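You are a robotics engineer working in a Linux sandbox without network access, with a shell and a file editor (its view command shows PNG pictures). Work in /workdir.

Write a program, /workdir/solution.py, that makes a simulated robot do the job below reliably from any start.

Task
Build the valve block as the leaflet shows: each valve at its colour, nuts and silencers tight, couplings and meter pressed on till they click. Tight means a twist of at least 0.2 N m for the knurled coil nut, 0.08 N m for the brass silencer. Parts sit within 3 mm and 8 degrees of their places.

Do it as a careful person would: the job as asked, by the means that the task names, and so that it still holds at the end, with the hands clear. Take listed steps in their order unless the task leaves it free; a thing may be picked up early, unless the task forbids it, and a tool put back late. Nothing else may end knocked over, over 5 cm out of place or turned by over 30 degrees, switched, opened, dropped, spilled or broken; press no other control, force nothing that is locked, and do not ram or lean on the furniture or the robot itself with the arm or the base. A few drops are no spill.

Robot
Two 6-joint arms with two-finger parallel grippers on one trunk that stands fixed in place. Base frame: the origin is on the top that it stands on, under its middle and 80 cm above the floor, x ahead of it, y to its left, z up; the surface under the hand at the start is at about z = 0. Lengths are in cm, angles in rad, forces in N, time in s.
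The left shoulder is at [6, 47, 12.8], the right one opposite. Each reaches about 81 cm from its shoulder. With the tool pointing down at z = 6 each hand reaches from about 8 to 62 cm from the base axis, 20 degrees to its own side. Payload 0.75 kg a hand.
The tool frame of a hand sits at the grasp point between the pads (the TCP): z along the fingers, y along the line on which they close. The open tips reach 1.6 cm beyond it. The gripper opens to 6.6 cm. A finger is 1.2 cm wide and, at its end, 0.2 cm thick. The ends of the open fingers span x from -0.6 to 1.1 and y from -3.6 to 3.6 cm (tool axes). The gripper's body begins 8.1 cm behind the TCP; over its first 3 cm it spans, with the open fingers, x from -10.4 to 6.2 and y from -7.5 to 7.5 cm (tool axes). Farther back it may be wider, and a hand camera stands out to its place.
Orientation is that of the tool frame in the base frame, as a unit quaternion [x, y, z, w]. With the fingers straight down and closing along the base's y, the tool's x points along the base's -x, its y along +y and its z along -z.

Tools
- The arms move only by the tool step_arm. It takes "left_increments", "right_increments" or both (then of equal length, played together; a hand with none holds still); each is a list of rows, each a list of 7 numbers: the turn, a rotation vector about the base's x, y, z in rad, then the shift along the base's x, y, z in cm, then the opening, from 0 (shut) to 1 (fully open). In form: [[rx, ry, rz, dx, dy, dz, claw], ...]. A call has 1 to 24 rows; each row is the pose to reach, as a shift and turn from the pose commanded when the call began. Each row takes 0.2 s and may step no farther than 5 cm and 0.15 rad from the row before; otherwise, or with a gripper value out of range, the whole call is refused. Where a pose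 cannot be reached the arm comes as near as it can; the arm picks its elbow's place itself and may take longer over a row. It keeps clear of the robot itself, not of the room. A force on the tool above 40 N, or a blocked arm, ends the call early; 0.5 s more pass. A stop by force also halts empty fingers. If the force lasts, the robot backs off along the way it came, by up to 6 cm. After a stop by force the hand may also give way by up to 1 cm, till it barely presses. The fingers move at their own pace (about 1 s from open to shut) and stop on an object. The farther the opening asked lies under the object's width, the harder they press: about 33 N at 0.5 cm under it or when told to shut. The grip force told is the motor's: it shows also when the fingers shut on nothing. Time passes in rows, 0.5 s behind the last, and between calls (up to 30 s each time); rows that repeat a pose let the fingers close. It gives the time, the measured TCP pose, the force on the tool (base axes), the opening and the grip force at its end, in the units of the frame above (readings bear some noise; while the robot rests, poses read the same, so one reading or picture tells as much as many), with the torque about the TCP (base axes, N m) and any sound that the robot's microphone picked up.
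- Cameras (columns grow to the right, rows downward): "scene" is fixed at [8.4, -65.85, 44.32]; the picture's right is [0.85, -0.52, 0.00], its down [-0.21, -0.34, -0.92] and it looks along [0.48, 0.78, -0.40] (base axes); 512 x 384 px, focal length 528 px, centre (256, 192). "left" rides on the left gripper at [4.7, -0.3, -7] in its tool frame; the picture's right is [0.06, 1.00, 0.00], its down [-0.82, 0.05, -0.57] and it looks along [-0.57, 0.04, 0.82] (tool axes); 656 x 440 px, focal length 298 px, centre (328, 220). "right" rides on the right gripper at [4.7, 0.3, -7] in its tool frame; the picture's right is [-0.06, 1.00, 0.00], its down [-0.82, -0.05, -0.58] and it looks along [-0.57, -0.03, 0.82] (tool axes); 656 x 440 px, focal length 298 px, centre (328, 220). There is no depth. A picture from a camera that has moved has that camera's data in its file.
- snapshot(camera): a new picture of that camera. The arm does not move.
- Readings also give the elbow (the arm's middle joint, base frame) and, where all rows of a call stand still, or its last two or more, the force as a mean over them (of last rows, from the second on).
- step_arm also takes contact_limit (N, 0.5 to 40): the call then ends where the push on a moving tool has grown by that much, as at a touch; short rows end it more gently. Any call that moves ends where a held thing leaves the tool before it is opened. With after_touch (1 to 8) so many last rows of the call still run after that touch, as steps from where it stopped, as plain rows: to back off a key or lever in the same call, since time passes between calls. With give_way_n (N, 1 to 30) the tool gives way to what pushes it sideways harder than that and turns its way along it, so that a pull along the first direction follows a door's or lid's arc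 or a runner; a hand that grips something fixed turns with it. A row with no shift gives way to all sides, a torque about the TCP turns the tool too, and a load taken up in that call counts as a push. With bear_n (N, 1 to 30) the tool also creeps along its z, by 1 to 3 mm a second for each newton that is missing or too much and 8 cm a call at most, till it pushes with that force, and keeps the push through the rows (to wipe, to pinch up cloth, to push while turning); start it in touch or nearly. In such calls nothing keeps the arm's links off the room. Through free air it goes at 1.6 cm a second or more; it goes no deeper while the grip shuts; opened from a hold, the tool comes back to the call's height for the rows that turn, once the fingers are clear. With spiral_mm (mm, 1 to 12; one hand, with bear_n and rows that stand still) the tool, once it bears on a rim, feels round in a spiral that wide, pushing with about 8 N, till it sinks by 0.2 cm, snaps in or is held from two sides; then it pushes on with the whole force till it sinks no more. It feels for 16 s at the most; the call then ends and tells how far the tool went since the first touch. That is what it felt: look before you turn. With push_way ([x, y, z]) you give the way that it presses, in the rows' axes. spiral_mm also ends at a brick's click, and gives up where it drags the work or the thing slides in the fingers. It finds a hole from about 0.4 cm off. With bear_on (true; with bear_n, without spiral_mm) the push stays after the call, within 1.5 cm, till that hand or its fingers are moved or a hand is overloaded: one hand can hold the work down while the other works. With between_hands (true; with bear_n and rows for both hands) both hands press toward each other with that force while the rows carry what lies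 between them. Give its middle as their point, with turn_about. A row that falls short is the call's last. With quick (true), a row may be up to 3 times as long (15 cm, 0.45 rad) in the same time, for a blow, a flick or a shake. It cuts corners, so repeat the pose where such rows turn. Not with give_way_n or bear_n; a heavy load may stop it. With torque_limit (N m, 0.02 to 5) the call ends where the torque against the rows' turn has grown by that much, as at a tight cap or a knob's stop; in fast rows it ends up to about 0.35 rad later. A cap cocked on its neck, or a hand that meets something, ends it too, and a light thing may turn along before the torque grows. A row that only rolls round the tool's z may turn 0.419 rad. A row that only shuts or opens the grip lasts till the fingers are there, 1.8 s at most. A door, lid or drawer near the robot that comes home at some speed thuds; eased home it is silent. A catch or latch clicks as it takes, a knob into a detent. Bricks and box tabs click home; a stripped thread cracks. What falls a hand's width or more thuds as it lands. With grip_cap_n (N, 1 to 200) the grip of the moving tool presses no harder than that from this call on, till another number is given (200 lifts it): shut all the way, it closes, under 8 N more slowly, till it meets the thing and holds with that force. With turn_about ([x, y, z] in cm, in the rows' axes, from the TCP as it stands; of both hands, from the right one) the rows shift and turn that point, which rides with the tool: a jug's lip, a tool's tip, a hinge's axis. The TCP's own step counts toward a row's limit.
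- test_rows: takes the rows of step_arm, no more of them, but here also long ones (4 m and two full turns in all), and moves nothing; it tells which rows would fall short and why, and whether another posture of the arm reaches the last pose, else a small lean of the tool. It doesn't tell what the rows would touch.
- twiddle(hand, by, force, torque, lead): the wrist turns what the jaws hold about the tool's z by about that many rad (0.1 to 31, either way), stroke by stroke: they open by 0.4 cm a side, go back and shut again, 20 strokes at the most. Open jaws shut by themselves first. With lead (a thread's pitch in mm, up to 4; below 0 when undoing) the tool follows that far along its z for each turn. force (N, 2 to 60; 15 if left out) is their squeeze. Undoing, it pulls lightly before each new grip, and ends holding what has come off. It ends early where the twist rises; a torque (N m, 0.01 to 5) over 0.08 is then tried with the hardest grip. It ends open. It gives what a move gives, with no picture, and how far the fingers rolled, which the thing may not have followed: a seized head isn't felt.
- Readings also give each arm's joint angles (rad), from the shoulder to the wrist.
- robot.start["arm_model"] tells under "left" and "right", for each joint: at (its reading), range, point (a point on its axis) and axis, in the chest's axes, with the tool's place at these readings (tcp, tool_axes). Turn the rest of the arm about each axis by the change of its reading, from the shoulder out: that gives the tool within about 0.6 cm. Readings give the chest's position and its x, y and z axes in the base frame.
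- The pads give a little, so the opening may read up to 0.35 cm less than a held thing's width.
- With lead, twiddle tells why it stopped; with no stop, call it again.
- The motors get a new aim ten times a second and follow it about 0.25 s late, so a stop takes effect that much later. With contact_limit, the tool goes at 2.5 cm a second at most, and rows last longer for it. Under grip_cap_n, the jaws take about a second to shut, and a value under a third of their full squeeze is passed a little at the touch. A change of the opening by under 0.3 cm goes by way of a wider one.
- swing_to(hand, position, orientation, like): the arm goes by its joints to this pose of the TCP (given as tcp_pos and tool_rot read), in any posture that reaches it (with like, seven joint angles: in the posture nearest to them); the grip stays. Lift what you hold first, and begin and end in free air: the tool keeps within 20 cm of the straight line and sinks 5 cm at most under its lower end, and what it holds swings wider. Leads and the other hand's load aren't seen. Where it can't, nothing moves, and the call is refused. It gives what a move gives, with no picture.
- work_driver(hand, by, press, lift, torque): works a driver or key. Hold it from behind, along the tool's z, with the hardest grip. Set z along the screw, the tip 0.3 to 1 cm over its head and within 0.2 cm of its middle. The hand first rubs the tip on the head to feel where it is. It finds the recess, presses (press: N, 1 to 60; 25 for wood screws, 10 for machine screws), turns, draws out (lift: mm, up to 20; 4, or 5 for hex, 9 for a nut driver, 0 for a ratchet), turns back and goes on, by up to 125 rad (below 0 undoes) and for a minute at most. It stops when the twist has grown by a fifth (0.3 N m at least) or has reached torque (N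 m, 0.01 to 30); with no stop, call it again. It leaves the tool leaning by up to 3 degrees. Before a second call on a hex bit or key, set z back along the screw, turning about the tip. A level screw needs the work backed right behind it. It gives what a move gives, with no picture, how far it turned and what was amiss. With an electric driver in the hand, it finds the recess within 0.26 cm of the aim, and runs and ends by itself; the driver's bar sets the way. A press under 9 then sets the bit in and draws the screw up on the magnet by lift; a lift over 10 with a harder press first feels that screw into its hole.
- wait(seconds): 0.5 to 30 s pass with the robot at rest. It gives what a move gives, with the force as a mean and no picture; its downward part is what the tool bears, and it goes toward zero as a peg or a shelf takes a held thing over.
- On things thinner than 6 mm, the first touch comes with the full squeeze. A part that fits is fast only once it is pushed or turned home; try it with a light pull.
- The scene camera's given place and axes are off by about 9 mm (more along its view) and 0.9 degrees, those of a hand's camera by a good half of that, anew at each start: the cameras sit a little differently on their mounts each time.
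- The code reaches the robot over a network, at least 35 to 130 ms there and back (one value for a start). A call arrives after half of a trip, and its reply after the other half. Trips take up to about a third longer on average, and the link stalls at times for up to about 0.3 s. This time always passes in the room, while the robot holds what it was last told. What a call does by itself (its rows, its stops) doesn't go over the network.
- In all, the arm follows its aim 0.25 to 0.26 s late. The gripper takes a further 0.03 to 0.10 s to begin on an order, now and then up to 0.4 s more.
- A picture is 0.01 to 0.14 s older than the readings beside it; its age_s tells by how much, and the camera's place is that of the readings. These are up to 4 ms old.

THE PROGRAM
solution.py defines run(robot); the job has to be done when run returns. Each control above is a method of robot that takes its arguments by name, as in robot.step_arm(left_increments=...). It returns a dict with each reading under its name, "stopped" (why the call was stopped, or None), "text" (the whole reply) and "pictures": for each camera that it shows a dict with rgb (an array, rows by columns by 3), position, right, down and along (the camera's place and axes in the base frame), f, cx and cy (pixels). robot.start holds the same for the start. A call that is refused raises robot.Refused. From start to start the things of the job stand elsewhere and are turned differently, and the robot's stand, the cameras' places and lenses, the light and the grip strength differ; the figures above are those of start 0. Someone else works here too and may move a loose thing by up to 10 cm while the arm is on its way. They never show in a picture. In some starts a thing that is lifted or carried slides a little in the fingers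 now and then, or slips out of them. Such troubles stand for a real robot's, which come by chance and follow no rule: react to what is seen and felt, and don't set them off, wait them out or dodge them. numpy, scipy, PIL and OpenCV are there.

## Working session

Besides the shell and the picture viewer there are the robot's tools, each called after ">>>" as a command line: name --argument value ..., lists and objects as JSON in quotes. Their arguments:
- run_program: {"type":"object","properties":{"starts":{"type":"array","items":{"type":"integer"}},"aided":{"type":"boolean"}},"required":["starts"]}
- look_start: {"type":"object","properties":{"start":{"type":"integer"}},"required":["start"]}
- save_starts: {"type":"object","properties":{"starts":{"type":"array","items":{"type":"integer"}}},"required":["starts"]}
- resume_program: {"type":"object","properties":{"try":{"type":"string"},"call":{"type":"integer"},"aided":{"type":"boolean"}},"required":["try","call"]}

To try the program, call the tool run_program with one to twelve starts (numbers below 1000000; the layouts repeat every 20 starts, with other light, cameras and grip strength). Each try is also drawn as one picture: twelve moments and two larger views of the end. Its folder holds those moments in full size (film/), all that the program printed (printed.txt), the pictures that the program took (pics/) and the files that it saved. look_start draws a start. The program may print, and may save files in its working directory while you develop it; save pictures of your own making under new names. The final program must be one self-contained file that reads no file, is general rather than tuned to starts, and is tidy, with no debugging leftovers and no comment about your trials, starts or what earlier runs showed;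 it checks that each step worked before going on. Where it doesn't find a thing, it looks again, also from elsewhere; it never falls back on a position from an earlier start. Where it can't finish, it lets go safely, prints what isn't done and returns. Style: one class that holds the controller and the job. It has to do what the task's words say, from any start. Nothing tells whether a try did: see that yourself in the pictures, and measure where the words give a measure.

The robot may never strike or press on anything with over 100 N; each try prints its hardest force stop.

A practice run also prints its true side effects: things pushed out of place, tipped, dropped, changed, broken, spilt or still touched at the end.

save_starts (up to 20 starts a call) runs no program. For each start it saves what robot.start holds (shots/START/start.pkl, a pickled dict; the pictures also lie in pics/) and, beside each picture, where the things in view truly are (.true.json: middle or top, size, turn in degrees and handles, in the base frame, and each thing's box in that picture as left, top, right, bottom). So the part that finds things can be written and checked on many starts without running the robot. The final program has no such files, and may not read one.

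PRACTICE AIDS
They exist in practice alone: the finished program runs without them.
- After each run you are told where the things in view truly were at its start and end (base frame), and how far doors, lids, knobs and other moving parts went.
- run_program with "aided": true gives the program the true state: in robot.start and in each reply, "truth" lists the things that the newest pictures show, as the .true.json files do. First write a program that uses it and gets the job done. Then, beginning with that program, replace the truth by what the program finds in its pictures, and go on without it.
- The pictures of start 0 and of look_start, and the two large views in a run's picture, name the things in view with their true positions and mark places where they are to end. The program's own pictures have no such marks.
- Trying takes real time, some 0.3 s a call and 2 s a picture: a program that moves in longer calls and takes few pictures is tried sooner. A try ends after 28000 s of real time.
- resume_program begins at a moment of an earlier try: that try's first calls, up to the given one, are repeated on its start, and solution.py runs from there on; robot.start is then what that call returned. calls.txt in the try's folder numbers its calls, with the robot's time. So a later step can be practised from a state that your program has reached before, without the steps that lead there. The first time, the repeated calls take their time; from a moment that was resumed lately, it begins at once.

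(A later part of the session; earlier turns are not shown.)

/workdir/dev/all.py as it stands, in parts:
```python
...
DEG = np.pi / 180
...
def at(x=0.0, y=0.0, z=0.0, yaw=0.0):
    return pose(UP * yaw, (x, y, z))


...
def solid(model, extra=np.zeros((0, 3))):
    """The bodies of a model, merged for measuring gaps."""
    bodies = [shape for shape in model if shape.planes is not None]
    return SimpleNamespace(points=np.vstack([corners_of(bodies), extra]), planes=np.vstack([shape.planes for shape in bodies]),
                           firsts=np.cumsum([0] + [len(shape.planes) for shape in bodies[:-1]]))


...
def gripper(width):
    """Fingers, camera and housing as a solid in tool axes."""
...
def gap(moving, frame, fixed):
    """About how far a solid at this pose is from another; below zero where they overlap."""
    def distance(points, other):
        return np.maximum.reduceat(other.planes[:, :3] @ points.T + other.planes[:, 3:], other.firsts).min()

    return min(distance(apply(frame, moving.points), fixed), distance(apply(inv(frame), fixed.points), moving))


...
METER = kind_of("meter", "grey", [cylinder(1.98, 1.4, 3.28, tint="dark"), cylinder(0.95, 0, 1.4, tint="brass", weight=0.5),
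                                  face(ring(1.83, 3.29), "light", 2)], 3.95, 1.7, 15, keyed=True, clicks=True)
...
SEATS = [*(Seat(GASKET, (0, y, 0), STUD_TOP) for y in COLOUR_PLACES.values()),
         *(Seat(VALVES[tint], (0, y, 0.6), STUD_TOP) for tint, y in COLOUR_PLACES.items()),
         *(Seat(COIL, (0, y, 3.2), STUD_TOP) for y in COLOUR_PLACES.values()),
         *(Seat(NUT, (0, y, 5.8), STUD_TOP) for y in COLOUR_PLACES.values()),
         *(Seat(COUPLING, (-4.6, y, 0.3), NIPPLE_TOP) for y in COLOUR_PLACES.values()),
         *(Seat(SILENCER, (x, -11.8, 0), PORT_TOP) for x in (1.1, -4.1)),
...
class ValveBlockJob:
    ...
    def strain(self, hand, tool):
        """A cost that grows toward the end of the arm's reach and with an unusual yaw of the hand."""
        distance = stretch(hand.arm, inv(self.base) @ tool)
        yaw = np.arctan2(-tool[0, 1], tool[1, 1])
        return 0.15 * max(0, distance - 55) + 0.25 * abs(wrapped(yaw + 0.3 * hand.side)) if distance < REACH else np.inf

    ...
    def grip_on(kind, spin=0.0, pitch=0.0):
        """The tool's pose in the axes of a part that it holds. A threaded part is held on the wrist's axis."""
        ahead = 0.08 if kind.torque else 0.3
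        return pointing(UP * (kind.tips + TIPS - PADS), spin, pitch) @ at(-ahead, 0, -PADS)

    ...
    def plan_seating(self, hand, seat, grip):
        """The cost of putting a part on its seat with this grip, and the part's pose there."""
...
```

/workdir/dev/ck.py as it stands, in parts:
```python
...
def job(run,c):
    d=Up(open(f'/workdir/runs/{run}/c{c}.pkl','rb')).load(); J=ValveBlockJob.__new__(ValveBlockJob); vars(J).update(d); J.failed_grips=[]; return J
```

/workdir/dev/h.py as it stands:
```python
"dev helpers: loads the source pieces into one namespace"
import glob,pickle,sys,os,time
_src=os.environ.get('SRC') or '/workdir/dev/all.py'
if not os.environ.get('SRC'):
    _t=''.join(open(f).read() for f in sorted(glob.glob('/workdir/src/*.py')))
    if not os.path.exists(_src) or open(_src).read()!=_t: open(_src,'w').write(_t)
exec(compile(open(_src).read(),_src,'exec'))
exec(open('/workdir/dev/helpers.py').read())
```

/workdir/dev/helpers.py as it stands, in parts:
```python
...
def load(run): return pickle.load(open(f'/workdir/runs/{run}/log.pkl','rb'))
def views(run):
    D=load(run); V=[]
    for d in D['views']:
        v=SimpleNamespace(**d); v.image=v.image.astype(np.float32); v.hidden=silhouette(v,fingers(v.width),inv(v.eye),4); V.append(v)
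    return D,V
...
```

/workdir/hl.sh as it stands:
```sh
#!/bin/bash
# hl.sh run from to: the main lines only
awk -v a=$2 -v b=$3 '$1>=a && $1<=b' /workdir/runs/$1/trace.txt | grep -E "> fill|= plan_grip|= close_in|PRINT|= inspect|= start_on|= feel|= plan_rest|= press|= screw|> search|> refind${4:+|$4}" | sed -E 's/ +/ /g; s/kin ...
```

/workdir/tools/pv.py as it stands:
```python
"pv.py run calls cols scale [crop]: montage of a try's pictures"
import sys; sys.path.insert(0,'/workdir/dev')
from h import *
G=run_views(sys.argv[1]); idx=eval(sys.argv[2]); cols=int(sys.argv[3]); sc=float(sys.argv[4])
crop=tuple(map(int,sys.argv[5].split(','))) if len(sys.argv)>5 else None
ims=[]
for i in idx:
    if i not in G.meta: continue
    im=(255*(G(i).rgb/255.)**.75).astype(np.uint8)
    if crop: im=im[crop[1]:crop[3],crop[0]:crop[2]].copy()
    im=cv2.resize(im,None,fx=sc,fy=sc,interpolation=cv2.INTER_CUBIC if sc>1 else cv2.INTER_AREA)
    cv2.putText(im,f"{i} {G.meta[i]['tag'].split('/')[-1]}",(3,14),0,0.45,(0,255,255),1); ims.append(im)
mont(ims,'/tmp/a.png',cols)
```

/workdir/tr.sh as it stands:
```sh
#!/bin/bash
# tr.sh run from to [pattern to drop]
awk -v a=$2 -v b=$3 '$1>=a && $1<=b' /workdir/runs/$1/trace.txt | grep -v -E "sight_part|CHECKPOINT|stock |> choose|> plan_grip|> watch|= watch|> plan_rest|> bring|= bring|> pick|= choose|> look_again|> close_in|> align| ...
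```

```bash
cd /workdir; ./tr.sh 020_start501 402 408 | cut -c1-150;  ./tr.sh 020_start501 1068 1094 | cut -c1-150; for r in runs/020_start5*; do echo -n "${r: -3}: "; awk '/> fill (silencer|meter)/{printf " |"} /> fill silencer/{f=1} f && /note inspect/{printf " %s z%s %s;", $5,$8,$9}' $r/trace.txt; echo; done
```

```text
 402 554.1 step r 14 <-13.28 -38.00 21.24 y1 t2.0> F [3.4, 2.9, 4.3] Mz -0.05 w 3.97 q6 0.52/0.53 
 403 558.0 step l 16 <-8.57 -2.28 5.51 y-0 t0.5> F [3.4, -7.7, 1.3] Mz -0.03 w 4.58 q6 1.15/1.16 
 404 558.0 = plan_grip {cost=0.63 hand=left grip=<0.08 -0.02 2.00 y-15 t0.0> direct=True width=2.60 opening=4.60 room=0.77} 
 405 559.9 step l 3 <-8.04 -2.62 2.84 y-8 t0.7> F [0.4, -1.5, 4.4] Mz 0.01 w 4.58 q6 1.01/1.01 
 406 561.3 step l 4 <-7.96 -2.78 -0.28 y-8 t0.5> F [1.0, -0.8, 3.2] Mz -0.03 w 4.58 q6 1.01/1.02 
 407 561.3 note close 0.72 <-8.10 -2.66 -2.20 y7 t2.3>
 408 562.9 step l 1 <-8.07 -2.60 -0.70 y-8 t0.7> F [0.4, -1.2, 2.3] Mz -0.04 w 2.44 q6 1.01/1.02 
 408 562.9 = close_in {kind=nut pose=<0.13 0.00 1.89 y-15 t0.0> width=2.44} 
1068 1517.7 held <0.20 0.00 3.28 y-15 t0.0> part at <-1.48 11.74 1.47 y0 t0.2> drift [-0.02 -0.08 0. ] 
1068 1517.7 > feel_for_peg left meter@(-1.5, 11.8, 0.3) <-1.50 11.80 1.82 y0 t0.0> 0
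1069 1519.1 step l 2 <-1.37 11.72 4.12 y-15 t0.9> F [-0.7, 0.8, 2.5] Mz 0.01 w 3.83 q6 0.65/0.65 
1070 1519.9 step l 1 <-1.35 11.72 4.05 y-15 t0.9> F [-6.0, 7.5, 3.6] Mz -0.04 w 3.83 q6 0.64/0.65 
1071 1519.9 held <0.16 0.00 3.28 y-15 t0.0> part at <-1.54 11.79 0.76 y-0 t0.9> drift [-0. -0.01 -0.02] 
1071 1519.9 = feel_for_peg True 
1071 1519.9 = start_on_peg True [1.0s]
1071 1519.9 > press_home left meter@(-1.5, 11.8, 0.3)
1072 1522.6 step l 8 {'bear_n': 10} <-1.28 11.70 4.01 y-15 t0.7> F [-0.3, 1.0, 9.6] Mz -0.09 w 3.83 q6 0.64/0.65 
1073 1524.8 step l 8 {'bear_n': 13} <-1.22 11.64 3.95 y-16 t0.5> F [-1.6, 2.3, 14.5] Mz -0.15 w 3.8 q6 0.64/0.64 
1074 1527.0 step l 8 {'bear_n': 16} <-1.22 11.62 3.84 y-16 t0.1> F [-2.9, 5.0, 19.1] Mz -0.16 w 3.8 q6 0.64/0.64 
1074 1527.0 = press_home False 
1074 1527.0 > is_stuck left meter@(-1.5, 11.8, 0.3) False 0
1075 1527.0 held <0.16 0.01 3.31 y-15 t0.0> part at <-1.50 11.79 0.49 y-1 t0.2> drift [-0.13 0.11 -0.03] 
1075 1527.0 = is_stuck False 
1076 1528.9 step l 3 <-1.04 12.18 3.83 y-16 t0.2> F [-3.9, 8.4, 17.9] Mz -0.2 w 5.16 q6 0.62/0.64 
1077 1531.1 step l 8 <-1.64 12.19 7.29 y-15 t2.5> F [0.1, -2.4, -5.0] Mz 0.04 w 5.31 q6 0.65/0.64 
1077 1531.1 > inspect left meter@(-1.5, 11.8, 0.3)
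1078 1531.1 note inspect 0.90 <-1.49 11.80 0.28 y-0 t0.2>
1078 1531.1 = inspect <-1.49 11.80 0.28 y-0 t0.2> 
1078 1531.1 PRINT meter: it isn't home
1078 1531.1 > let_go meter@(-1.5, 11.8, 0.3) True
1079 1533.2 step l 3 <-1.64 12.51 7.33 y-15 t2.3> F [-0.4, 1.6, -1.2] Mz 0.0 w 6.61 q6 0.65/0.64 
1080 1535.4 step l 8 <-1.82 12.65 12.93 y-15 t2.5> F [0.7, -2.2, -4.3] Mz 0.04 w 6.61 q6 0.65/0.64 
1080 1535.4 > return_to meter@(-1.5, 11.8, 0.3)
1081 1538.8 step l 13 <-1.34 11.35 10.52 y-90 t1.3> F [0.4, -2.1, 2.8] Mz 0.01 w 5.39 q6 -0.64/-0.66 
1083 1539.9 step l 1 <-1.64 11.36 10.50 y-91 t0.4> F [-3.6, 4.7, -1.3] Mz -0.02 w 5.39 q6 -0.66/-0.68 
1083 1539.9 > inspect left meter@(-1.5, 11.8, 0.3)
1084 1539.9 note inspect 0.86 <-1.51 11.81 0.23 y-0 t0.2>
1084 1539.9 = inspect <-1.51 11.81 0.23 y-0 t0.2> 
1084 1539.9 = return_to (left, <-1.51 11.81 0.23 y-0 t0.2>) 
1084 1539.9 > regrip left meter@(-1.5, 11.8, 0.3) <-1.51 11.81 0.23 y-0 t0.2>
1085 1541.7 step l 4 <-1.41 11.37 5.92 y-91 t0.4> F [0.2, -0.4, 3.1] Mz 0.04 w 5.39 q6 -0.67/-0.69 
1086 1542.7 step l 2 <-1.47 11.45 5.43 y-91 t0.5> F [1.3, -1.0, 3.5] Mz -0.03 w 5.39 q6 -0.67/-0.68 
1087 1544.0 step l 3 <-1.56 11.50 3.37 y-91 t0.2> F [-0.6, -0.9, 3.8] Mz -0.03 w 5.39 q6 -0.67/-0.69 
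1088 1544.0 note close 0.68 <-1.45 11.72 0.24 y0 t1.3>
1089 1545.6 step l 1 <-1.44 11.61 3.23 y-91 t0.2> F [2.6, -2.3, 5.8] Mz 0.0 w 3.86 q6 -0.66/-0.69 
1089 1545.6 = close_in {kind=meter pose=<0.27 0.00 3.08 y-91 t0.0> width=3.86} 
1089 1545.6 > press_home left meter@(-1.5, 11.8, 0.3)
1090 1547.8 step l 8 {'bear_n': 10} <-1.45 11.59 3.13 y-91 t0.7> F [0.8, -0.8, 11.3] Mz -0.05 w 3.86 q6 -0.66/-0.69 ['heard: snap']
1090 1547.8 = press_home True 
1090 1547.8 > is_stuck left meter@(-1.5, 11.8, 0.3) True 1
1090 1547.8 = is_stuck False 
1091 1549.2 step l 3 <-1.49 11.64 2.72 y-91 t0.2> F [0.6, 0.5, 4.5] Mz 0.04 w 5.37 q6 -0.67/-0.66 
1092 1551.4 step l 8 <-1.60 11.78 6.76 y-91 t1.5> F [0.2, -1.5, -5.0] Mz -0.01 w 5.37 q6 -0.67/-0.67 
1092 1551.4 > inspect left meter@(-1.5, 11.8, 0.3)
1093 1551.4 note inspect 0.83 <-1.51 11.79 0.17 y-0 t0.3>
1093 1551.4 = inspect <-1.51 11.79 0.17 y-0 t0.3> 
1093 1551.4 = fill True [4.2s]
1093 1551.4 PRINT meter fitted
1093 1551.4 > park left
1094 1555.9 step l 17 <-13.65 39.14 21.17 y2 t2.1> F [3.7, -3.2, 2.9] Mz 0.01 w 5.37 q6 0.53/0.52 
1094 1555.9 PRINT The valve block is built.
501:  | 0.73 z0.15 y21; | 0.51 z-0.29 y20; | 0.90 z0.28 y-0; 0.86 z0.23 y-0; 0.83 z0.17 y-0;
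504:  | 0.64 z0.10 y21; | 0.81 z0.02 y37; | 0.87 z0.32 y0; 0.92 z0.33 y-0; 0.86 z0.23 y-0;
507: 
509:  | 0.16 z0.90 y-0; 0.15 z0.88 y40; 0.57 z0.02 y20; | 0.42 z0.45 y20; 0.69 z0.06 y-0; | 0.90 z0.35 y-0; 0.88 z0.31 y0; 0.83 z0.23 y0;
510:  | 0.62 z-0.03 y41; | 0.62 z0.50 y40; 0.63 z0.13 y39; | 0.91 z0.31 y0; 0.94 z0.27 y-0; 0.84 z0.22 y0;
512:  | 0.77 z0.13 y38; | 0.80 z-0.00 y42; | 0.91 z0.35 y0; 0.88 z0.37 y-0; 0.86 z0.24 y-0;
513:  | 0.63 z-0.04 y40; |
514:  | 0.64 z0.04 y41; | 0.42 z0.08 y0; | 0.85 z0.32 y-0; 0.86 z0.32 y0; 0.81 z0.22 y-0;
515:  | 0.78 z0.08 y-2; | 0.59 z-0.34 y21; | 0.94 z0.29 y0; 0.90 z0.31 y-0; 0.82 z0.25 y-0;
516:  | 0.43 z0.35 y40; 0.66 z0.10 y1; | 0.37 z0.19 y41; | 0.94 z0.31 y0; 0.91 z0.27 y0; 0.85 z0.22 y0;
517:  | 0.50 z0.21 y41; | 0.60 z0.63 y20; 0.70 z0.14 y19; | 0.89 z0.30 y-0; 0.91 z0.24 y-0; 0.70 z0.22 y-0;
518:  | 0.46 z0.66 y41; 0.75 z0.13 y40; | 0.73 z0.14 y39; | 0.94 z0.30 y-0; 0.89 z0.30 y-0; 0.85 z0.20 y0;
```

```bash
cd /workdir; cat dev/ck.py; grep -A8 "> fill meter" runs/020_start501/trace.txt | cut -c1-180; python - <<'E'
exec(open('/workdir/dev/ck.py').read())
j=job('020_start501','c17'); seat=SEATS[17]; hand=j.hands[0]
around = solid([shape for shape in j.scene if norm((shape.points.mean(0) - seat.place)[:2]) > 2])
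for spin in range(-120,121,15):
    g=j.grip_on(METER,spin*DEG); t=at(*seat.place)@g
    print(spin, round(j.plan_seating(hand,seat,g)[0],2), [round(gap(gripper(w),t,around),2) for w in (3.8,4.95,5.4)], round(j.strain(hand,t),2))
E
```

```text
"loads a checkpoint into a job without a robot"
exec(open('/workdir/dev/h.py').read())
_w=open('/workdir/dev/wrap.py').read(); exec(_w[:_w.index('class Dev(')])
def job(run,c):
    d=Up(open(f'/workdir/runs/{run}/c{c}.pkl','rb')).load(); J=ValveBlockJob.__new__(ValveBlockJob); vars(J).update(d); J.failed_grips=[]; return J
1050 1492.0 > fill meter@(-1.5, 11.8, 0.3)
1050 1492.0  CHECKPOINT c17 1050
1050 1492.0  > bring meter@(-1.5, 11.8, 0.3)
1050 1492.0   > pick meter@(-1.5, 11.8, 0.3)
1050 1492.0    > choose meter@(-1.5, 11.8, 0.3)
1050 1492.0     = choose {kind=meter place=<37.89 19.45 2.61 y-1 t0.3> level=-2.20 stands=True merit=0.66} 
1050 1492.0    > plan_grip {kind=meter place=<37.89 19.45 2.61 y-1 t0.3> level=-2.20 stands=True merit=0.66} meter@(-1.5, 11.8, 0.3)
1050 1492.0     = plan_grip {cost=0.22 hand=left grip=<0.29 -0.08 3.25 y-15 t0.0> direct=True width=3.95 opening=5.95 room=2.67} 
1050 1492.0    > park rightTraceback (most recent call last):
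  File "<stdin>", line 2, in <module>
  File "<string>", line 5, in job
FileNotFoundError: [Errno 2] No such file or directory: '/workdir/runs/020_start501/cc17.pkl'
```

```bash
cd /workdir; python - <<'E'
exec(open('/workdir/dev/ck.py').read())
j=job('020_start501',17); seat=SEATS[17]; hand=j.hands[0]
around = solid([shape for shape in j.scene if norm((shape.points.mean(0) - seat.place)[:2]) > 2])
for spin in range(-120,121,15):
    g=j.grip_on(METER,spin*DEG); t=at(*seat.place)@g
    print(spin, round(j.plan_seating(hand,seat,g)[0],2), [round(gap(gripper(w),t,around),2) for w in (3.8,4.95,5.4)], round(j.strain(hand,t),2))
E
python tools/pv.py 020_start501 "[1071,1075,1078,1088]" 2 1.0
```

```text
-120 1.05 [np.float64(0.85), np.float64(0.77), np.float64(0.66)] 0.45
-105 0.92 [np.float64(1.24), np.float64(1.24), np.float64(1.24)] 0.38
-90 0.79 [np.float64(1.82), np.float64(1.82), np.float64(1.82)] 0.32
-75 0.65 [np.float64(2.02), np.float64(2.02), np.float64(2.02)] 0.25
-60 0.52 [np.float64(1.8), np.float64(1.8), np.float64(1.8)] 0.19
-45 0.39 [np.float64(1.19), np.float64(1.19), np.float64(1.19)] 0.12
-30 0.26 [np.float64(0.85), np.float64(0.75), np.float64(0.65)] 0.06
-15 0.2 [np.float64(0.77), np.float64(0.47), np.float64(0.35)] 0.01
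0 2.54 [np.float64(0.19), np.float64(-0.2), np.float64(-0.39)] 0.07
15 3.21 [np.float64(0.25), np.float64(-0.28), np.float64(-0.48)] 0.14
30 inf [np.float64(0.05), np.float64(-0.42), np.float64(-0.52)] 0.21
45 1.2 [np.float64(0.27), np.float64(0.15), np.float64(0.12)] 0.27
60 0.52 [np.float64(0.72), np.float64(0.86), np.float64(0.86)] 0.34
75 0.65 [np.float64(1.28), np.float64(1.27), np.float64(1.28)] 0.4
90 0.79 [np.float64(1.59), np.float64(1.59), np.float64(1.59)] 0.47
105 0.92 [np.float64(1.52), np.float64(1.52), np.float64(1.52)] 0.53
120 inf [np.float64(1.51), np.float64(1.51), np.float64(1.51)] 0.6
```

View /tmp/a.png

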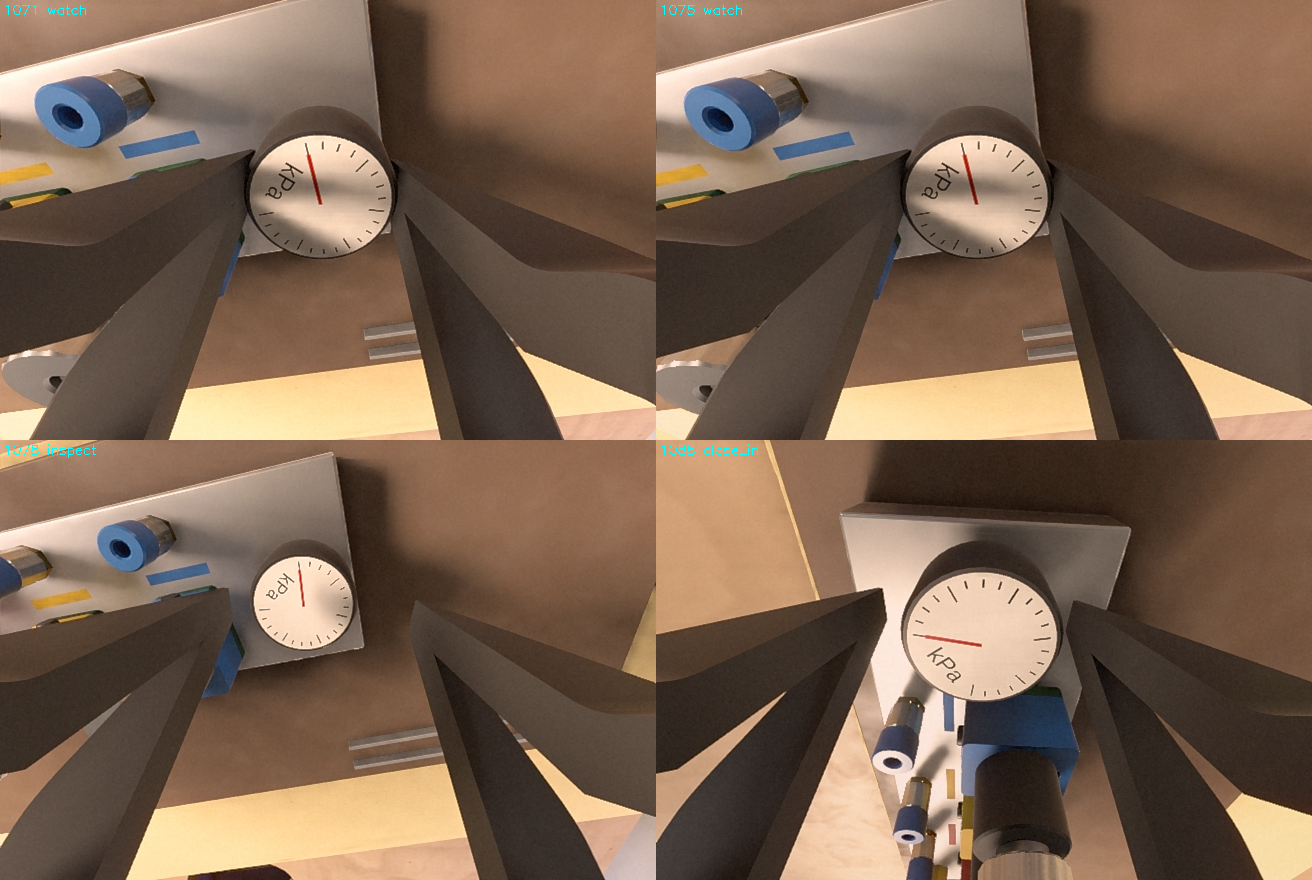

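```bash
cd /workdir; ./tr.sh 020_start516 104 146 "> let_go|> is_stuck|= is_stuck|> inspect|> return_to|= return_to|= inspect|> regrip" | cut -c1-150; ./hl.sh 020_start516 146 200 "part at" | cut -c1-170 | grep -v "fill"
```

```text
 104 155.2 step r 9 {'contact_limit': 20} <0.44 -5.93 7.48 y0 t1.5> F [0.1, 0.3, 1.2] Mz 0.03 w 3.08 q6 0.96/0.96 row 5 : the force on the tool change
 105 155.2 held <0.40 -0.01 1.76 y0 t0.0> part at <0.04 -5.91 5.74 y0 t1.5> drift [-0.02 -0.01 0.02] TRUE [35.1, -5.8, 10.6] y-90.0 t1 foot 5.70
 106 157.4 step r 9 {'contact_limit': 20} <0.46 -5.95 7.52 y0 t1.7> F [-1.5, -3.4, 0.8] Mz -0.03 w 3.08 q6 0.96/0.96 row 5 : the force on the tool cha
 107 157.4 held <0.41 -0.01 1.76 y0 t0.0> part at <0.06 -5.91 5.74 y0 t1.7> drift [-0.02 0.01 -0.01] TRUE [35.1, -5.8, 10.6] y-90.0 t2 foot 5.70
 108 159.4 step r 12 {'contact_limit': 20} <0.46 -5.97 7.53 y-0 t1.8> F [1.4, 0.7, 2.1] Mz -0.03 w 3.08 q6 0.96/0.96 row 5 : the force on the tool cha
 109 159.4 held <0.40 -0.01 1.76 y0 t0.0> part at <0.07 -5.91 5.75 y-0 t1.9> drift [-0.01 0.01 -0.02] TRUE [35.1, -5.8, 10.6] y-90.0 t2 foot 5.70
 110 161.6 step r 12 {'contact_limit': 20} <0.46 -5.93 7.51 y0 t2.1> F [-0.3, 1.1, 2.4] Mz 0.01 w 3.08 q6 0.96/0.96 row 6 : the force on the tool chan
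 111 161.6 held <0.41 -0.01 1.76 y0 t0.0> part at <0.09 -5.91 5.74 y0 t2.0> drift [-0.01 -0.01 -0.01] TRUE [35.1, -5.8, 10.6] y-90.0 t2 foot 5.70
 112 164.8 step r 12 {'bear_n': 5} <0.49 -5.97 7.54 y-0 t2.5> F [0.8, 0.6, 11.1] Mz 0.01 w 3.08 q6 0.97/0.96 
 113 164.8 held <0.41 -0.01 1.75 y0 t0.0> part at <0.09 -5.92 5.75 y-0 t2.5> drift [-0.05 0. -0.03] TRUE [35.2, -5.7, 10.6] y-90.0 t2 foot 5.70
 114 168.1 step r 12 {'bear_n': 5} <0.45 -5.99 6.63 y0 t2.5> F [0.9, 0.2, 5.6] Mz -0.01 w 3.08 q6 0.96/0.97 
 115 168.1 held <0.40 -0.01 1.75 y0 t0.0> part at <0.10 -5.94 4.84 y0 t2.6> drift [ 0. -0. -0.02] TRUE [35.2, -5.7, 9.7] y-90.0 t3 foot 4.80
 115 168.1 = slide_home True [1.3s]
 116 170.6 step r 3 <0.47 -6.02 6.57 y0 t2.6> F [1.9, 3.2, 1.3] Mz 0.0 w 4.57 q6 0.96/0.96 
 117 172.8 step r 8 <0.37 -5.94 11.24 y1 t1.6> F [-2.2, -3.3, -4.3] Mz -0.03 w 4.57 q6 0.95/0.96 
 118 172.8 note inspect 0.77 <0.00 -6.00 0.64 y-1 t0.0>
 118 172.8 PRINT gasket: it isn't home
 119 174.0 step r 1 <0.24 -5.88 10.28 y-0 t0.3> F [-5.4, -7.0, -1.8] Mz -0.01 w 4.57 q6 0.97/0.97 
 121 174.9 step r 1 <0.30 -6.02 10.26 y-0 t0.2> F [-5.1, -5.6, -1.0] Mz -0.01 w 4.57 q6 0.96/0.96 
 122 174.9 note inspect 0.74 <0.00 -6.00 0.65 y-1 t0.0>
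 123 176.6 step r 4 <0.46 -6.02 4.65 y-1 t0.3> F [1.1, 2.2, 2.7] Mz -0.02 w 4.57 q6 0.97/0.98 
 124 178.0 step r 4 <0.32 -5.97 2.35 y-1 t0.2> F [1.1, 1.6, 4.0] Mz 0.03 w 4.57 q6 0.97/0.98 
 125 178.0 note close 0.45 <-0.00 -6.03 0.65 y1 t2.4>
 126 179.2 step r 1 <0.28 -6.00 2.03 y-1 t0.1> F [-0.5, -1.0, 1.0] Mz 0.0 w 3.08 q6 0.97/0.98 
 126 179.2 = close_in {kind=gasket pose=<0.30 0.00 1.67 y0 t0.0> width=3.08} 
 126 179.2 > slide_home right gasket@(0, -6.0, 0)
 126 179.2 = slide_home True 
 127 180.6 step r 3 <0.27 -6.01 2.01 y-1 t0.1> F [-0.4, -0.2, 1.7] Mz -0.02 w 4.57 q6 0.98/0.98 
 128 182.8 step r 8 <0.12 -6.19 6.92 y-1 t0.9> F [1.3, 0.9, -5.0] Mz 0.02 w 4.57 q6 0.98/0.98 
 129 182.8 note inspect 0.70 <0.00 -6.00 0.69 y-0 t0.0>
 129 182.8 PRINT gasket: it isn't home
 130 185.3 step r 3 <0.18 -6.21 6.96 y-1 t0.8> F [1.4, 1.7, 1.2] Mz -0.02 w 6.09 q6 0.98/0.98 
 131 187.4 step r 8 <0.09 -6.18 12.58 y-1 t0.5> F [-7.3, -11.4, -5.4] Mz 0.03 w 6.09 q6 0.98/0.98 
 132 188.6 step r 2 <0.42 -5.79 10.63 y-0 t0.3> F [1.2, 2.2, 4.2] Mz -0.05 w 4.57 q6 0.97/0.96 
 134 189.5 step r 1 <0.30 -6.00 9.83 y0 t0.5> F [9.3, 12.5, 2.9] Mz -0.02 w 4.57 q6 0.96/0.96 
 135 189.5 note inspect 0.75 <0.00 -6.00 0.66 y-1 t0.0>
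 136 191.2 step r 4 <0.26 -6.15 4.80 y-0 t0.3> F [0.4, 1.1, 4.3] Mz -0.01 w 4.57 q6 0.97/0.98 
 137 192.2 step r 2 <0.41 -6.00 4.27 y-1 t0.5> F [1.1, 2.8, 4.2] Mz -0.03 w 4.57 q6 0.97/0.98 
 138 193.3 step r 3 <0.31 -6.05 2.23 y-1 t0.3> F [0.8, 2.8, 3.5] Mz 0.02 w 4.57 q6 0.97/0.98 
 139 193.3 note close 0.54 <0.08 -6.03 0.60 y-0 t5.8>
 140 194.7 step r 1 <0.23 -6.00 2.03 y-1 t0.3> F [-1.1, 0.2, 2.8] Mz 0.04 w 3.09 q6 0.97/0.98 
 140 194.7 = close_in {kind=gasket pose=<0.21 0.00 1.61 y0 t0.0> width=3.09} 
 140 194.7 > slide_home right gasket@(0, -6.0, 0)
 140 194.7 = slide_home True 
 141 196.1 step r 3 <0.25 -6.02 2.00 y-1 t0.3> F [-1.1, -1.8, 2.0] Mz 0.01 w 4.59 q6 0.97/0.98 
 142 198.3 step r 8 <0.21 -6.26 6.75 y-1 t0.9> F [1.1, 1.6, -6.0] Mz -0.01 w 4.59 q6 0.97/0.98 
 143 198.3 note inspect 0.67 <0.00 -6.00 0.69 y-1 t0.0>
 143 198.3 PRINT gasket: it isn't home
 144 200.8 step r 3 <0.21 -6.27 6.81 y-1 t0.8> F [1.9, 2.6, 0.5] Mz -0.01 w 6.09 q6 0.97/0.98 
 145 203.0 step r 8 <0.17 -6.26 12.57 y-1 t0.6> F [-7.5, -9.8, -5.0] Mz -0.02 w 6.09 q6 0.97/0.98 
 146 204.0 step r 2 <0.47 -5.95 10.56 y-0 t0.4> F [3.3, 3.6, 3.7] Mz -0.02 w 4.59 q6 0.96/0.96 
 149 204.9 = inspect <0.00 -6.00 0.65 y-0 t0.0> 
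 155 211.1 = close_in {gasket pose=<0.23 0.00 1.53 y0 t0.0> w3.09} 
 158 215.1 = inspect <0.00 -6.00 0.67 y-0 t0.0> 
 158 215.1 PRINT gasket: it isn't home
 164 221.7 = inspect <0.00 -6.00 0.68 y-0 t0.0> 
 169 226.9 = close_in {gasket pose=<0.22 0.00 1.60 y0 t0.0> w3.09} 
 172 230.9 = inspect <0.00 -6.00 0.65 y-0 t0.0> 
 172 230.9 PRINT gasket: it isn't home
 178 237.6 = inspect <0.00 -6.00 0.61 y-0 t0.0> 
 182 241.9 = close_in {gasket pose=<0.23 0.00 1.70 y0 t0.0> w3.09} 
 185 245.8 = inspect <0.00 -6.00 0.65 y-0 t0.0> 
 185 245.8 PRINT gasket: it isn't home
 191 252.5 = inspect <0.00 -6.00 0.60 y-0 t0.0> 
 199 260.7 = close_in {gasket pose=<0.18 0.00 1.62 y0 t0.0> w3.08} 
```

```bash
cd /workdir; ./tr.sh 020_start516 195 206 | cut -c1-150; python - <<'E'
import pickle
d=pickle.load(open('/workdir/runs/020_start516/views.pkl','rb'))
for v in d['views']:
    if 110<v['n']<210:
        print(v['n'],v['tag'].split('/')[-1],[ (t['centre'],t['yaw'],t['tilt'],t['foot_top_z']) for t in v['truth'] or [] if 'gasket' in t['name'] and t['centre'][1]<-3])
E
python tools/pv.py 020_start516 "[115,118,125,139,199,202,203]" 4 1.0 170,60,490,300;  ./tr.sh 020_start504 80 106 "> let_go|> is_stuck|= is_stuck|> inspect|> return_to|= return_to|= inspect|> regrip" | cut -c1-150
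```

```text
 195 257.4 step r 2 <0.24 -6.13 2.08 y0 t0.4> F [-1.1, -1.1, -3.9] Mz -0.02 w 4.59 q6 0.96/0.97 
 196 258.3 step r 2 <0.27 -6.10 2.14 y0 t0.3> F [-0.9, -2.6, -2.6] Mz -0.01 w 4.59 q6 0.96/0.97 
 197 259.3 step r 2 <0.28 -5.94 2.18 y-0 t0.3> F [5.0, 7.0, -1.6] Mz 0.01 w 4.59 q6 0.96/0.97 
 198 259.3 note close 0.46 <0.12 -6.08 0.53 y-0 t14.7>
 199 260.7 step r 1 <0.26 -5.96 2.20 y-0 t0.4> F [1.7, 1.6, -0.6] Mz -0.02 w 3.08 q6 0.96/0.97 
 199 260.7 = close_in {kind=gasket pose=<0.18 0.00 1.62 y0 t0.0> width=3.08} 
 199 260.7 > slide_home right gasket@(0, -6.0, 0)
 199 260.7 = slide_home True 
 199 260.7 > is_stuck right gasket@(0, -6.0, 0) True 6
 199 260.7 = is_stuck False 
 200 262.1 step r 3 <0.24 -5.95 2.24 y-0 t0.4> F [4.7, 6.4, -2.6] Mz 0.0 w 4.57 q6 0.96/0.97 
 201 264.2 step r 8 <0.21 -6.03 7.33 y-0 t0.7> F [1.2, 1.2, -4.6] Mz 0.03 w 4.57 q6 0.96/0.97 
 201 264.2 > inspect right gasket@(0, -6.0, 0)
 202 264.2 note inspect 0.61 <0.00 -6.00 0.14 y-0 t0.0>
 202 264.2 = inspect <0.00 -6.00 0.14 y-0 t0.0> 
 202 264.2 = fill True [9.0s]
 202 264.2 PRINT gasket fitted
 202 264.2 > fill gasket@(0, 0.0, 0)
 202 264.2 = plan_grip {cost=0.72 hand=left grip=<0.30 0.00 1.40 y0 t0.0> direct=True width=3.20 opening=5.20 room=3.32} 
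 202 264.2 > park right
 203 267.8 step r 13 <-13.69 -38.28 21.05 y-1 t1.5> F [3.6, 2.2, 3.4] Mz -0.03 w 4.57 q6 0.54/0.53 
 204 271.0 step l 13 <12.06 19.19 4.96 y0 t0.6> F [0.9, -0.7, 2.8] Mz 0.04 w 5.19 q6 0.58/0.58 
 205 271.0 = plan_grip {cost=0.72 hand=left grip=<0.30 0.00 1.40 y0 t0.0> direct=True width=3.20 opening=5.20 room=3.32} 
 206 272.5 step l 3 <12.50 19.39 2.24 y-0 t0.1> F [1.3, -2.0, 2.8] Mz 0.01 w 5.19 q6 0.56/0.57 
111 watch [([35.1, -5.8, 10.6], -90.0, 2, [10.2, 11.0])]
113 watch [([35.2, -5.7, 10.6], -90.0, 2, [10.2, 11.0])]
115 watch [([35.2, -5.7, 9.7], -90.0, 3, [9.3, 10.1])]
118 inspect [([35.2, -5.8, 5.2], -90.0, 10, [4.5, 5.9])]
120 return_to [([35.2, -5.8, 5.2], -90.0, 10, [4.5, 5.9])]
122 inspect [([35.2, -5.8, 5.2], -90.0, 10, [4.5, 5.9])]
125 close_in [([35.2, -5.8, 5.2], -90.0, 10, [4.5, 5.9])]
129 inspect [([35.2, -5.8, 5.2], -90.0, 10, [4.5, 5.9])]
133 return_to [([35.2, -5.8, 5.2], -90.0, 10, [4.5, 5.9])]
135 inspect [([35.2, -5.8, 5.2], -90.0, 10, [4.5, 5.9])]
139 close_in [([35.2, -5.8, 5.2], -90.0, 10, [4.5, 5.9])]
143 inspect [([35.2, -5.8, 5.2], -90.0, 10, [4.6, 5.8])]
147 return_to [([35.2, -5.8, 5.2], -90.0, 10, [4.6, 5.8])]
149 inspect [([35.2, -5.8, 5.2], -90.0, 10, [4.6, 5.8])]
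154 close_in [([35.2, -5.8, 5.2], -90.0, 10, [4.6, 5.8])]
158 inspect [([35.2, -5.8, 5.2], -89.0, 9, [4.5, 5.8])]
162 return_to [([35.2, -5.8, 5.2], -89.0, 9, [4.5, 5.8])]
164 inspect [([35.2, -5.8, 5.2], -89.0, 9, [4.5, 5.8])]
168 close_in [([35.2, -5.8, 5.2], -89.0, 9, [4.5, 5.8])]
172 inspect [([35.2, -5.8, 5.2], -89.0, 9, [4.5, 5.8])]
176 return_to [([35.2, -5.8, 5.2], -89.0, 9, [4.5, 5.8])]
178 inspect [([35.2, -5.8, 5.2], -89.0, 9, [4.5, 5.8])]
181 close_in [([35.2, -5.8, 5.2], -89.0, 9, [4.5, 5.8])]
185 inspect [([35.2, -5.8, 5.2], -89.0, 9, [4.5, 5.8])]
189 return_to [([35.2, -5.8, 5.2], -89.0, 9, [4.5, 5.8])]
191 inspect [([35.2, -5.8, 5.2], -89.0, 9, [4.5, 5.8])]
198 close_in [([35.2, -5.8, 5.2], -89.0, 9, [4.5, 5.8])]
202 inspect [([35.2, -5.8, 4.8], -90.0, 0, [4.5, 5.1])]
205 look_again [([35.2, -5.8, 4.8], -90.0, 0, [4.5, 5.1])]
 80 113.8 step r 2 <0.27 6.15 9.28 y0 t0.3> F [1.6, 1.9, 3.3] Mz 0.05 w 3.09 q6 1.00/1.00 
 81 114.8 step r 2 <0.15 6.11 8.84 y0 t0.2> F [1.5, 2.1, 4.3] Mz 0.07 w 3.09 q6 1.00/1.00 
 82 115.8 step r 2 <0.32 5.97 8.75 y-0 t0.3> F [-4.4, -4.4, -0.8] Mz 0.02 w 3.09 q6 1.00/1.00 
 83 115.8 held <0.31 0.00 1.53 y0 t0.0> part at <0.03 5.97 7.17 y-0 t0.3> drift [ 0.02 0.01 -0.05] TRUE [35.1, -4.0, 12.0] y-90.0 t1 foot 7.20
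 83 115.8 > feel_for_peg right gasket@(0, 6.0, 0) <0.00 6.00 7.42 y0 t0.0> 4
 84 117.1 step r 2 <0.31 5.91 7.94 y-0 t1.0> F [-5.3, -6.9, -1.7] Mz -0.02 w 3.09 q6 1.00/1.00 
 85 118.0 step r 1 <0.30 5.94 7.84 y-0 t1.1> F [-4.9, -5.9, 0.0] Mz -0.01 w 3.09 q6 1.00/1.00 
 86 118.0 held <0.29 0.00 1.53 y0 t0.0> part at <0.00 5.93 6.34 y-0 t1.1> drift [0. 0.01 0.02] TRUE [35.0, -4.1, 11.2] y-90.0 t1 foot 6.30
 86 118.0 = feel_for_peg True 
 86 118.0 = start_on_peg True 
 86 118.0 > slide_home right gasket@(0, 6.0, 0)
 87 121.8 step r 12 {'contact_limit': 20} <0.32 6.02 3.07 y-0 t0.1> F [-0.4, -1.0, 1.9] Mz 0.01 w 3.09 q6 1.00/0.99 
 88 121.8 held <0.29 0.00 1.53 y0 t0.0> part at <0.05 6.04 1.47 y-0 t0.2> drift [ 0.03 0.02 -0.07] TRUE [35.1, -3.9, 6.3] y-90.0 t1 foot 1.50
 89 123.3 step r 2 {'contact_limit': 20} <0.33 6.04 2.08 y0 t0.4> F [0.8, -1.0, 4.8] Mz 0.05 w 3.09 q6 1.00/0.98 
 90 123.3 held <0.29 0.00 1.53 y0 t0.0> part at <0.07 6.04 0.53 y-0 t0.4> drift [ 0.03 0.01 -0.02] TRUE [35.1, -3.9, 5.4] y-90.0 t0 foot 0.50
 90 123.3 = slide_home True 
 91 125.0 step r 3 <0.14 6.05 1.63 y0 t0.3> F [1.1, 1.3, 2.0] Mz 0.02 w 4.59 q6 0.99/0.98 
 92 127.3 step r 8 <0.08 5.97 6.21 y0 t1.4> F [4.6, 6.3, -3.1] Mz 0.04 w 4.59 q6 0.99/0.98 
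 94 127.3 note inspect 0.46 <-0.00 6.00 0.51 y-0 t0.0>
 94 127.3 PRINT gasket: it isn't home
 95 129.2 step r 3 <0.05 5.99 6.52 y0 t1.1> F [1.7, 1.5, -4.6] Mz -0.03 w 6.09 q6 0.99/0.98 
 96 131.4 step r 8 <-0.00 5.92 12.45 y1 t0.3> F [-8.3, -12.8, -4.4] Mz -0.03 w 6.09 q6 0.99/0.99 
 97 132.4 step r 2 <0.37 6.12 10.53 y0 t0.2> F [1.4, 2.0, 2.7] Mz 0.0 w 4.59 q6 0.99/0.99 
 99 133.4 step r 1 <0.29 5.95 10.08 y-0 t0.2> F [8.2, 11.9, 2.9] Mz 0.02 w 4.59 q6 1.00/1.00 
 100 133.4 note inspect 0.53 <-0.00 6.00 0.16 y-1 t0.0>
 100 133.4 = fill True [2.9s]
 100 133.4 PRINT gasket fitted
 100 133.4 > fill gasket@(0, -6.0, 0)
 100 133.4 = plan_grip {cost=3.66 hand=left grip=<0.12 0.00 1.44 y0 t10.0> direct=False width=3.20 opening=5.20 room=1.27} 
 100 133.4 > park right
 101 136.9 step r 12 <-12.36 -27.74 21.11 y0 t1.1> F [4.2, 3.6, 3.8] Mz -0.02 w 4.59 q6 0.52/0.52 
 102 140.5 step l 15 <10.83 19.67 3.78 y-1 t8.9> F [1.9, -1.9, 2.9] Mz -0.01 w 5.19 q6 0.83/0.83 
 103 140.5 = plan_grip {cost=3.67 hand=left grip=<0.12 0.00 1.44 y0 t10.0> direct=False width=3.20 opening=5.20 room=1.27} 
 104 141.8 step l 2 <11.62 19.51 2.51 y0 t9.9> F [-4.6, 5.9, 1.4] Mz 0.01 w 5.19 q6 0.84/0.84 
 105 142.8 step l 2 <11.94 19.60 2.43 y0 t10.0> F [-9.5, 8.2, 0.2] Mz 0.01 w 5.19 q6 0.84/0.84 
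 106 144.3 step l 4 <12.63 19.52 0.15 y0 t10.4> F [1.2, -2.1, 3.3] Mz 0.05 w 5.19 q6 0.84/0.84 
```

View /tmp/a.png

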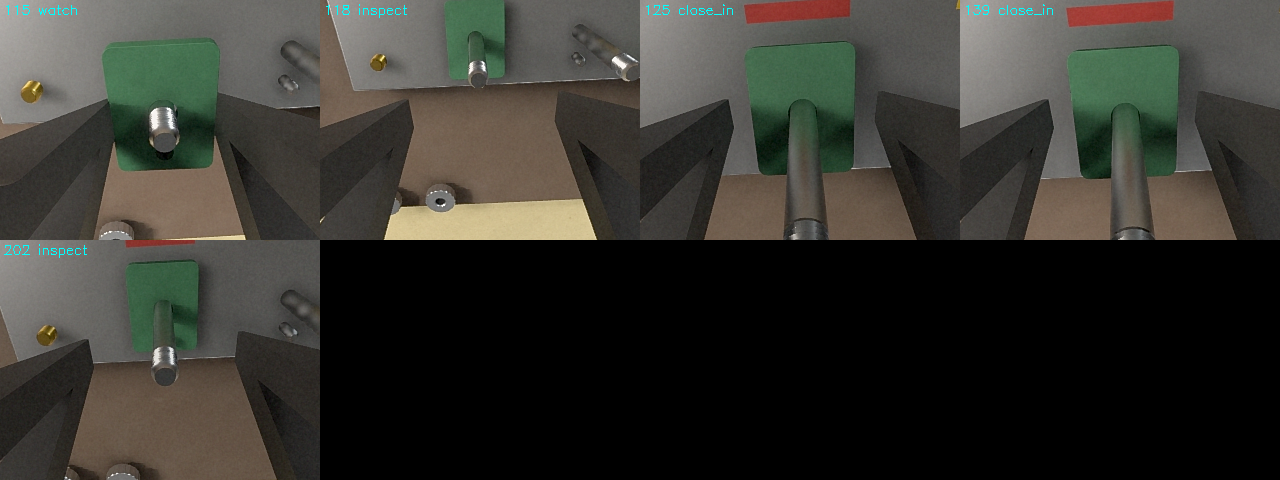

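```bash
cd /workdir; cat > tools/moved.py <<'E'
import pickle,sys,numpy as np
run,a,b,key=sys.argv[1],int(sys.argv[2]),int(sys.argv[3]),sys.argv[4]
d=pickle.load(open(f'/workdir/runs/{run}/views.pkl','rb'))
for v in d['views']:
    if a<=v['n']<=b:
        p=(np.linalg.inv(v['base'])@v['tool'])[:3,3]
        T=[t for t in v['truth'] or [] if key in t['name']]
        t=min(T,key=lambda t:np.linalg.norm(t['centre']-p)) if T else None
        print(v['n'],v['tag'].split('/')[-1],t and (t['centre'],t['yaw'],t['tilt']),end='; ')
print()
E
python tools/moved.py 020_start504 335 352 coil; python tools/moved.py 020_start515 240 258 coil; python tools/moved.py 020_start507 192 208 red; python tools/moved.py 020_start516 732 748 coupling;  python tools/moved.py 020_start517 326 350 yellow; ./tr.sh 020_start517 328 341 | cut -c1-150; ./tr.sh 020_start510 522 532 | cut -c1-150;  ./tr.sh 020_start513 268 274 | cut -c1-150
```

```text
336 look_again ([52.7, -31.0, 2.7], -177.0, 0); 342 close_in ([46.5, -30.5, 3.0], -90.0, 0); 346 look_again ([46.5, -30.5, 3.0], -90.0, 0); 348 look_again ([46.5, -30.5, 3.0], -90.0, 0); 350 look_again ([53.5, -25.3, 2.7], -176.0, 0); 
240 inspect ([51.7, 9.6, 3.2], 16.0, 23); 242 look_again ([52.7, 20.2, 2.7], 126.0, 0); 249 close_in ([57.7, 25.0, 2.7], 126.0, 0); 253 look_again ([57.7, 25.0, 2.7], 126.0, 0); 255 look_again ([51.7, 9.6, 3.2], 16.0, 23); 257 look_again ([57.7, 25.0, 2.7], 126.0, 0); 
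192 inspect ([30.7, 22.3, 3.6], 2.0, 0); 194 look_again ([30.3, 17.9, 3.6], 0.0, 0); 200 close_in ([30.1, 15.3, 3.6], 0.0, 0); 205 look_again ([30.1, 15.3, 3.6], 0.0, 0); 207 look_again ([30.1, 15.3, 3.6], 0.0, 0); 
734 look_again ([37.4, -20.7, 3.6], 58.0, 0); 740 close_in ([42.4, -18.2, 3.6], -16.0, 0); 744 look_again ([42.4, -18.2, 3.6], -16.0, 0); 746 look_again ([42.4, -18.2, 3.6], -16.0, 0); 748 look_again ([43.1, -24.7, 3.6], 58.0, 0); 
328 look_again ([26.7, 4.0, 3.6], -90.0, 0); 335 close_in ([26.9, 4.1, 3.9], -90.0, 9); 338 close_in ([26.7, 4.1, 3.6], -90.0, 2); 340 close_in ([26.6, 4.3, 3.6], -90.0, 0); 345 look_again ([26.3, 5.1, 3.6], -94.0, 0); 348 look_again ([26.3, 5.1, 3.6], -94.0, 0); 
 328 469.1 = plan_grip {cost=10.09 hand=left grip=<0.93 -0.00 1.92 y180 t100.0> direct=False width=3.20 opening=5.20 room=0.02} 
 328 469.1 > park right
 329 473.8 step r 16 <-13.43 -27.77 20.85 y-0 t0.9> F [3.9, 1.8, 4.1] Mz -0.01 w 5.19 q6 0.52/0.52 
 330 477.7 step l 17 <-9.74 12.37 5.72 y-90 t10.6> F [0.9, -1.4, 3.1] Mz -0.01 w 5.19 q6 -0.36/-0.35 
 331 478.9 step l 3 <-8.98 12.80 3.55 y-90 t10.0> F [4.3, -10.7, 0.8] Mz 0.06 w 5.19 q6 -0.38/-0.38 
 332 481.0 step l 4 {'contact_limit': 22} <-8.66 13.09 1.84 y-90 t8.6> F [3.5, -9.1, 14.4] Mz 0.11 w 5.21 q6 -0.38/-0.38 
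 333 481.9 step l 2 <-8.67 13.12 1.83 y-91 t8.6> F [1.8, -2.5, 17.0] Mz -0.04 w 5.22 q6 -0.39/-0.38 
 334 482.7 step l 1 <-8.68 13.13 1.84 y-91 t8.6> F [4.8, -10.5, 12.4] Mz 0.0 w 5.21 q6 -0.39/-0.38 
 335 482.7 note close 0.66 <-8.87 15.48 -0.10 y86 t82.5>
 336 483.7 step l 2 <-8.77 13.14 1.86 y-90 t8.6> F [1.7, -5.4, 21.7] Mz -0.17 w 5.21 q6 -0.38/-0.36 
 337 484.5 step l 1 <-8.98 13.23 1.89 y-90 t8.5> F [3.2, -10.9, 17.1] Mz -0.09 w 5.19 q6 -0.38/-0.36 
 338 484.5 note close 0.67 <-8.70 15.86 0.03 y90 t86.9>
 339 485.3 step l 1 <-9.13 13.31 1.92 y-90 t8.9> F [-0.6, -2.3, 8.0] Mz -0.12 w 5.21 q6 -0.37/-0.36 
 340 485.3 note close 0.67 <-8.73 15.98 0.03 y91 t86.7>
 340 485.3 ! close_in Setback("the fingers don't get round it")
 340 485.3 ! pick Setback("the fingers don't get round it")
 340 485.3 ! bring Setback("the fingers don't get round it")
 340 485.3 PRINT yellow valve: the fingers don't get round it
 340 485.3 > let_go yellow valve@(0, 0.0, 0.6) False
 341 486.8 step l 3 <-9.29 13.30 1.89 y-90 t8.9> F [3.9, -9.5, 11.3] Mz -0.04 w 6.58 q6 -0.37/-0.36 
 522 739.2 step r 5 <-0.27 6.02 7.89 y99 t1.0> F [2.2, 2.4, 0.6] Mz 0.25 w 2.44 q6 -0.79/-0.74 
 523 740.8 step r 5 <-0.27 6.02 7.90 y94 t0.8> F [-5.1, -9.5, -0.6] Mz 0.34 w 2.44 q6 -0.70/-0.65 
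 523 740.8 = tighten 0.26 
 523 740.8 = screw_home True 
 523 740.8 > is_stuck right nut@(0, 6.0, 5.8) True 0
 523 740.8 = is_stuck False 
 524 742.6 step r 3 <-0.06 6.14 7.97 y94 t0.7> F [-6.0, -8.9, -3.1] Mz -0.02 w 3.94 q6 -0.70/-0.65 
 525 744.8 step r 8 <0.08 6.31 13.24 y92 t0.5> F [-9.2, -13.1, -5.0] Mz -0.01 w 3.94 q6 -0.67/-0.65 
 525 744.8 > inspect right nut@(0, 6.0, 5.8)
 526 744.8 note inspect 0.25 <-0.00 6.00 5.87 y-0 t0.0>
 526 744.8 PRINT nut: it isn't to be seen on its peg
 526 744.8 > let_go nut@(0, 6.0, 5.8) True
 526 744.8 > return_to nut@(0, 6.0, 5.8)
 527 748.6 step r 15 <0.04 5.97 11.00 y0 t1.4> F [-3.1, -3.2, 1.4] Mz 0.03 w 3.94 q6 0.91/0.93 
 529 749.8 step r 2 <-0.00 6.01 8.89 y-0 t1.6> F [9.5, 15.9, 2.4] Mz 0.01 w 3.94 q6 0.92/0.93 
 529 749.8 > inspect right nut@(0, 6.0, 5.8)
 530 749.8 note inspect 0.61 <-0.00 6.00 5.73 y-0 t0.0>
 530 749.8 = inspect <-0.00 6.00 5.73 y-0 t0.0> 
 530 749.8 = return_to (right, <-0.00 6.00 5.73 y-0 t0.0>) 
 530 749.8 = fill True [3.5s]
 530 749.8 PRINT nut fitted
 530 749.8 > fill nut@(0, -6.0, 5.8)
 530 749.8 = plan_grip {cost=4.10 hand=right grip=<-0.27 0.01 1.97 y-2 t20.0> direct=False width=2.60 opening=4.60 room=2.54} 
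 531 753.4 step r 13 <17.68 -14.29 4.89 y-9 t2.3> F [0.8, 1.2, 3.2] Mz -0.05 w 4.63 q6 0.53/0.53 
 532 753.4 = plan_grip {cost=6.93 hand=right grip=<-1.00 0.00 1.08 y-0 t90.0> direct=False width=2.60 opening=4.60 room=2.42} 
 268 370.8 step l 2 <9.41 31.64 -0.39 y-25 t0.4> F [0.8, -0.7, -5.2] Mz -0.03 w 5.0 q6 0.01/0.02 
 269 370.8 note close 0.72 <9.22 31.38 -2.80 y7 t18.3>
 270 372.4 step l 1 <9.49 31.69 -0.31 y-25 t0.2> F [3.6, -1.4, 0.1] Mz 0.04 w 2.86 q6 0.01/0.02 
 270 372.4 = close_in {kind=coil pose=<0.22 0.00 2.48 y-30 t0.0> width=2.86} 
 271 374.2 step l 6 <9.56 31.65 4.12 y-24 t0.2> F [0.4, 0.3, -5.8] Mz 0.04 w 2.86 q6 0.02/0.02 
 271 374.2 = pick (left, True) [1.2s]
 271 374.2 > start_on_peg left coil@(0, 6.0, 3.2)
 272 377.5 step l 13 <0.47 5.73 10.89 y0 t0.8> F [-6.7, 9.5, -4.0] Mz 0.0 w 2.86 q6 1.06/1.06 
 273 377.5 held <-0.08 -0.01 2.17 y-30 t18.2> part at <0.51 5.76 8.80 y30 t18.8> drift [-0.06 0.03 0.08] TRUE [30.2, 5.7, 14.5] y167.0 t17 foot 8.30
 273 377.5 = start_on_peg False 
 273 377.5 > put_down left coil@(0, 6.0, 3.2)
 273 377.5 = plan_rest <0.06 24.52 -2.14 y15 t0.0> 
 274 380.7 step l 10 <2.67 23.72 6.43 y-15 t18.4> F [1.2, 0.8, 2.9] Mz -0.03 w 2.82 q6 0.38/0.38 
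```

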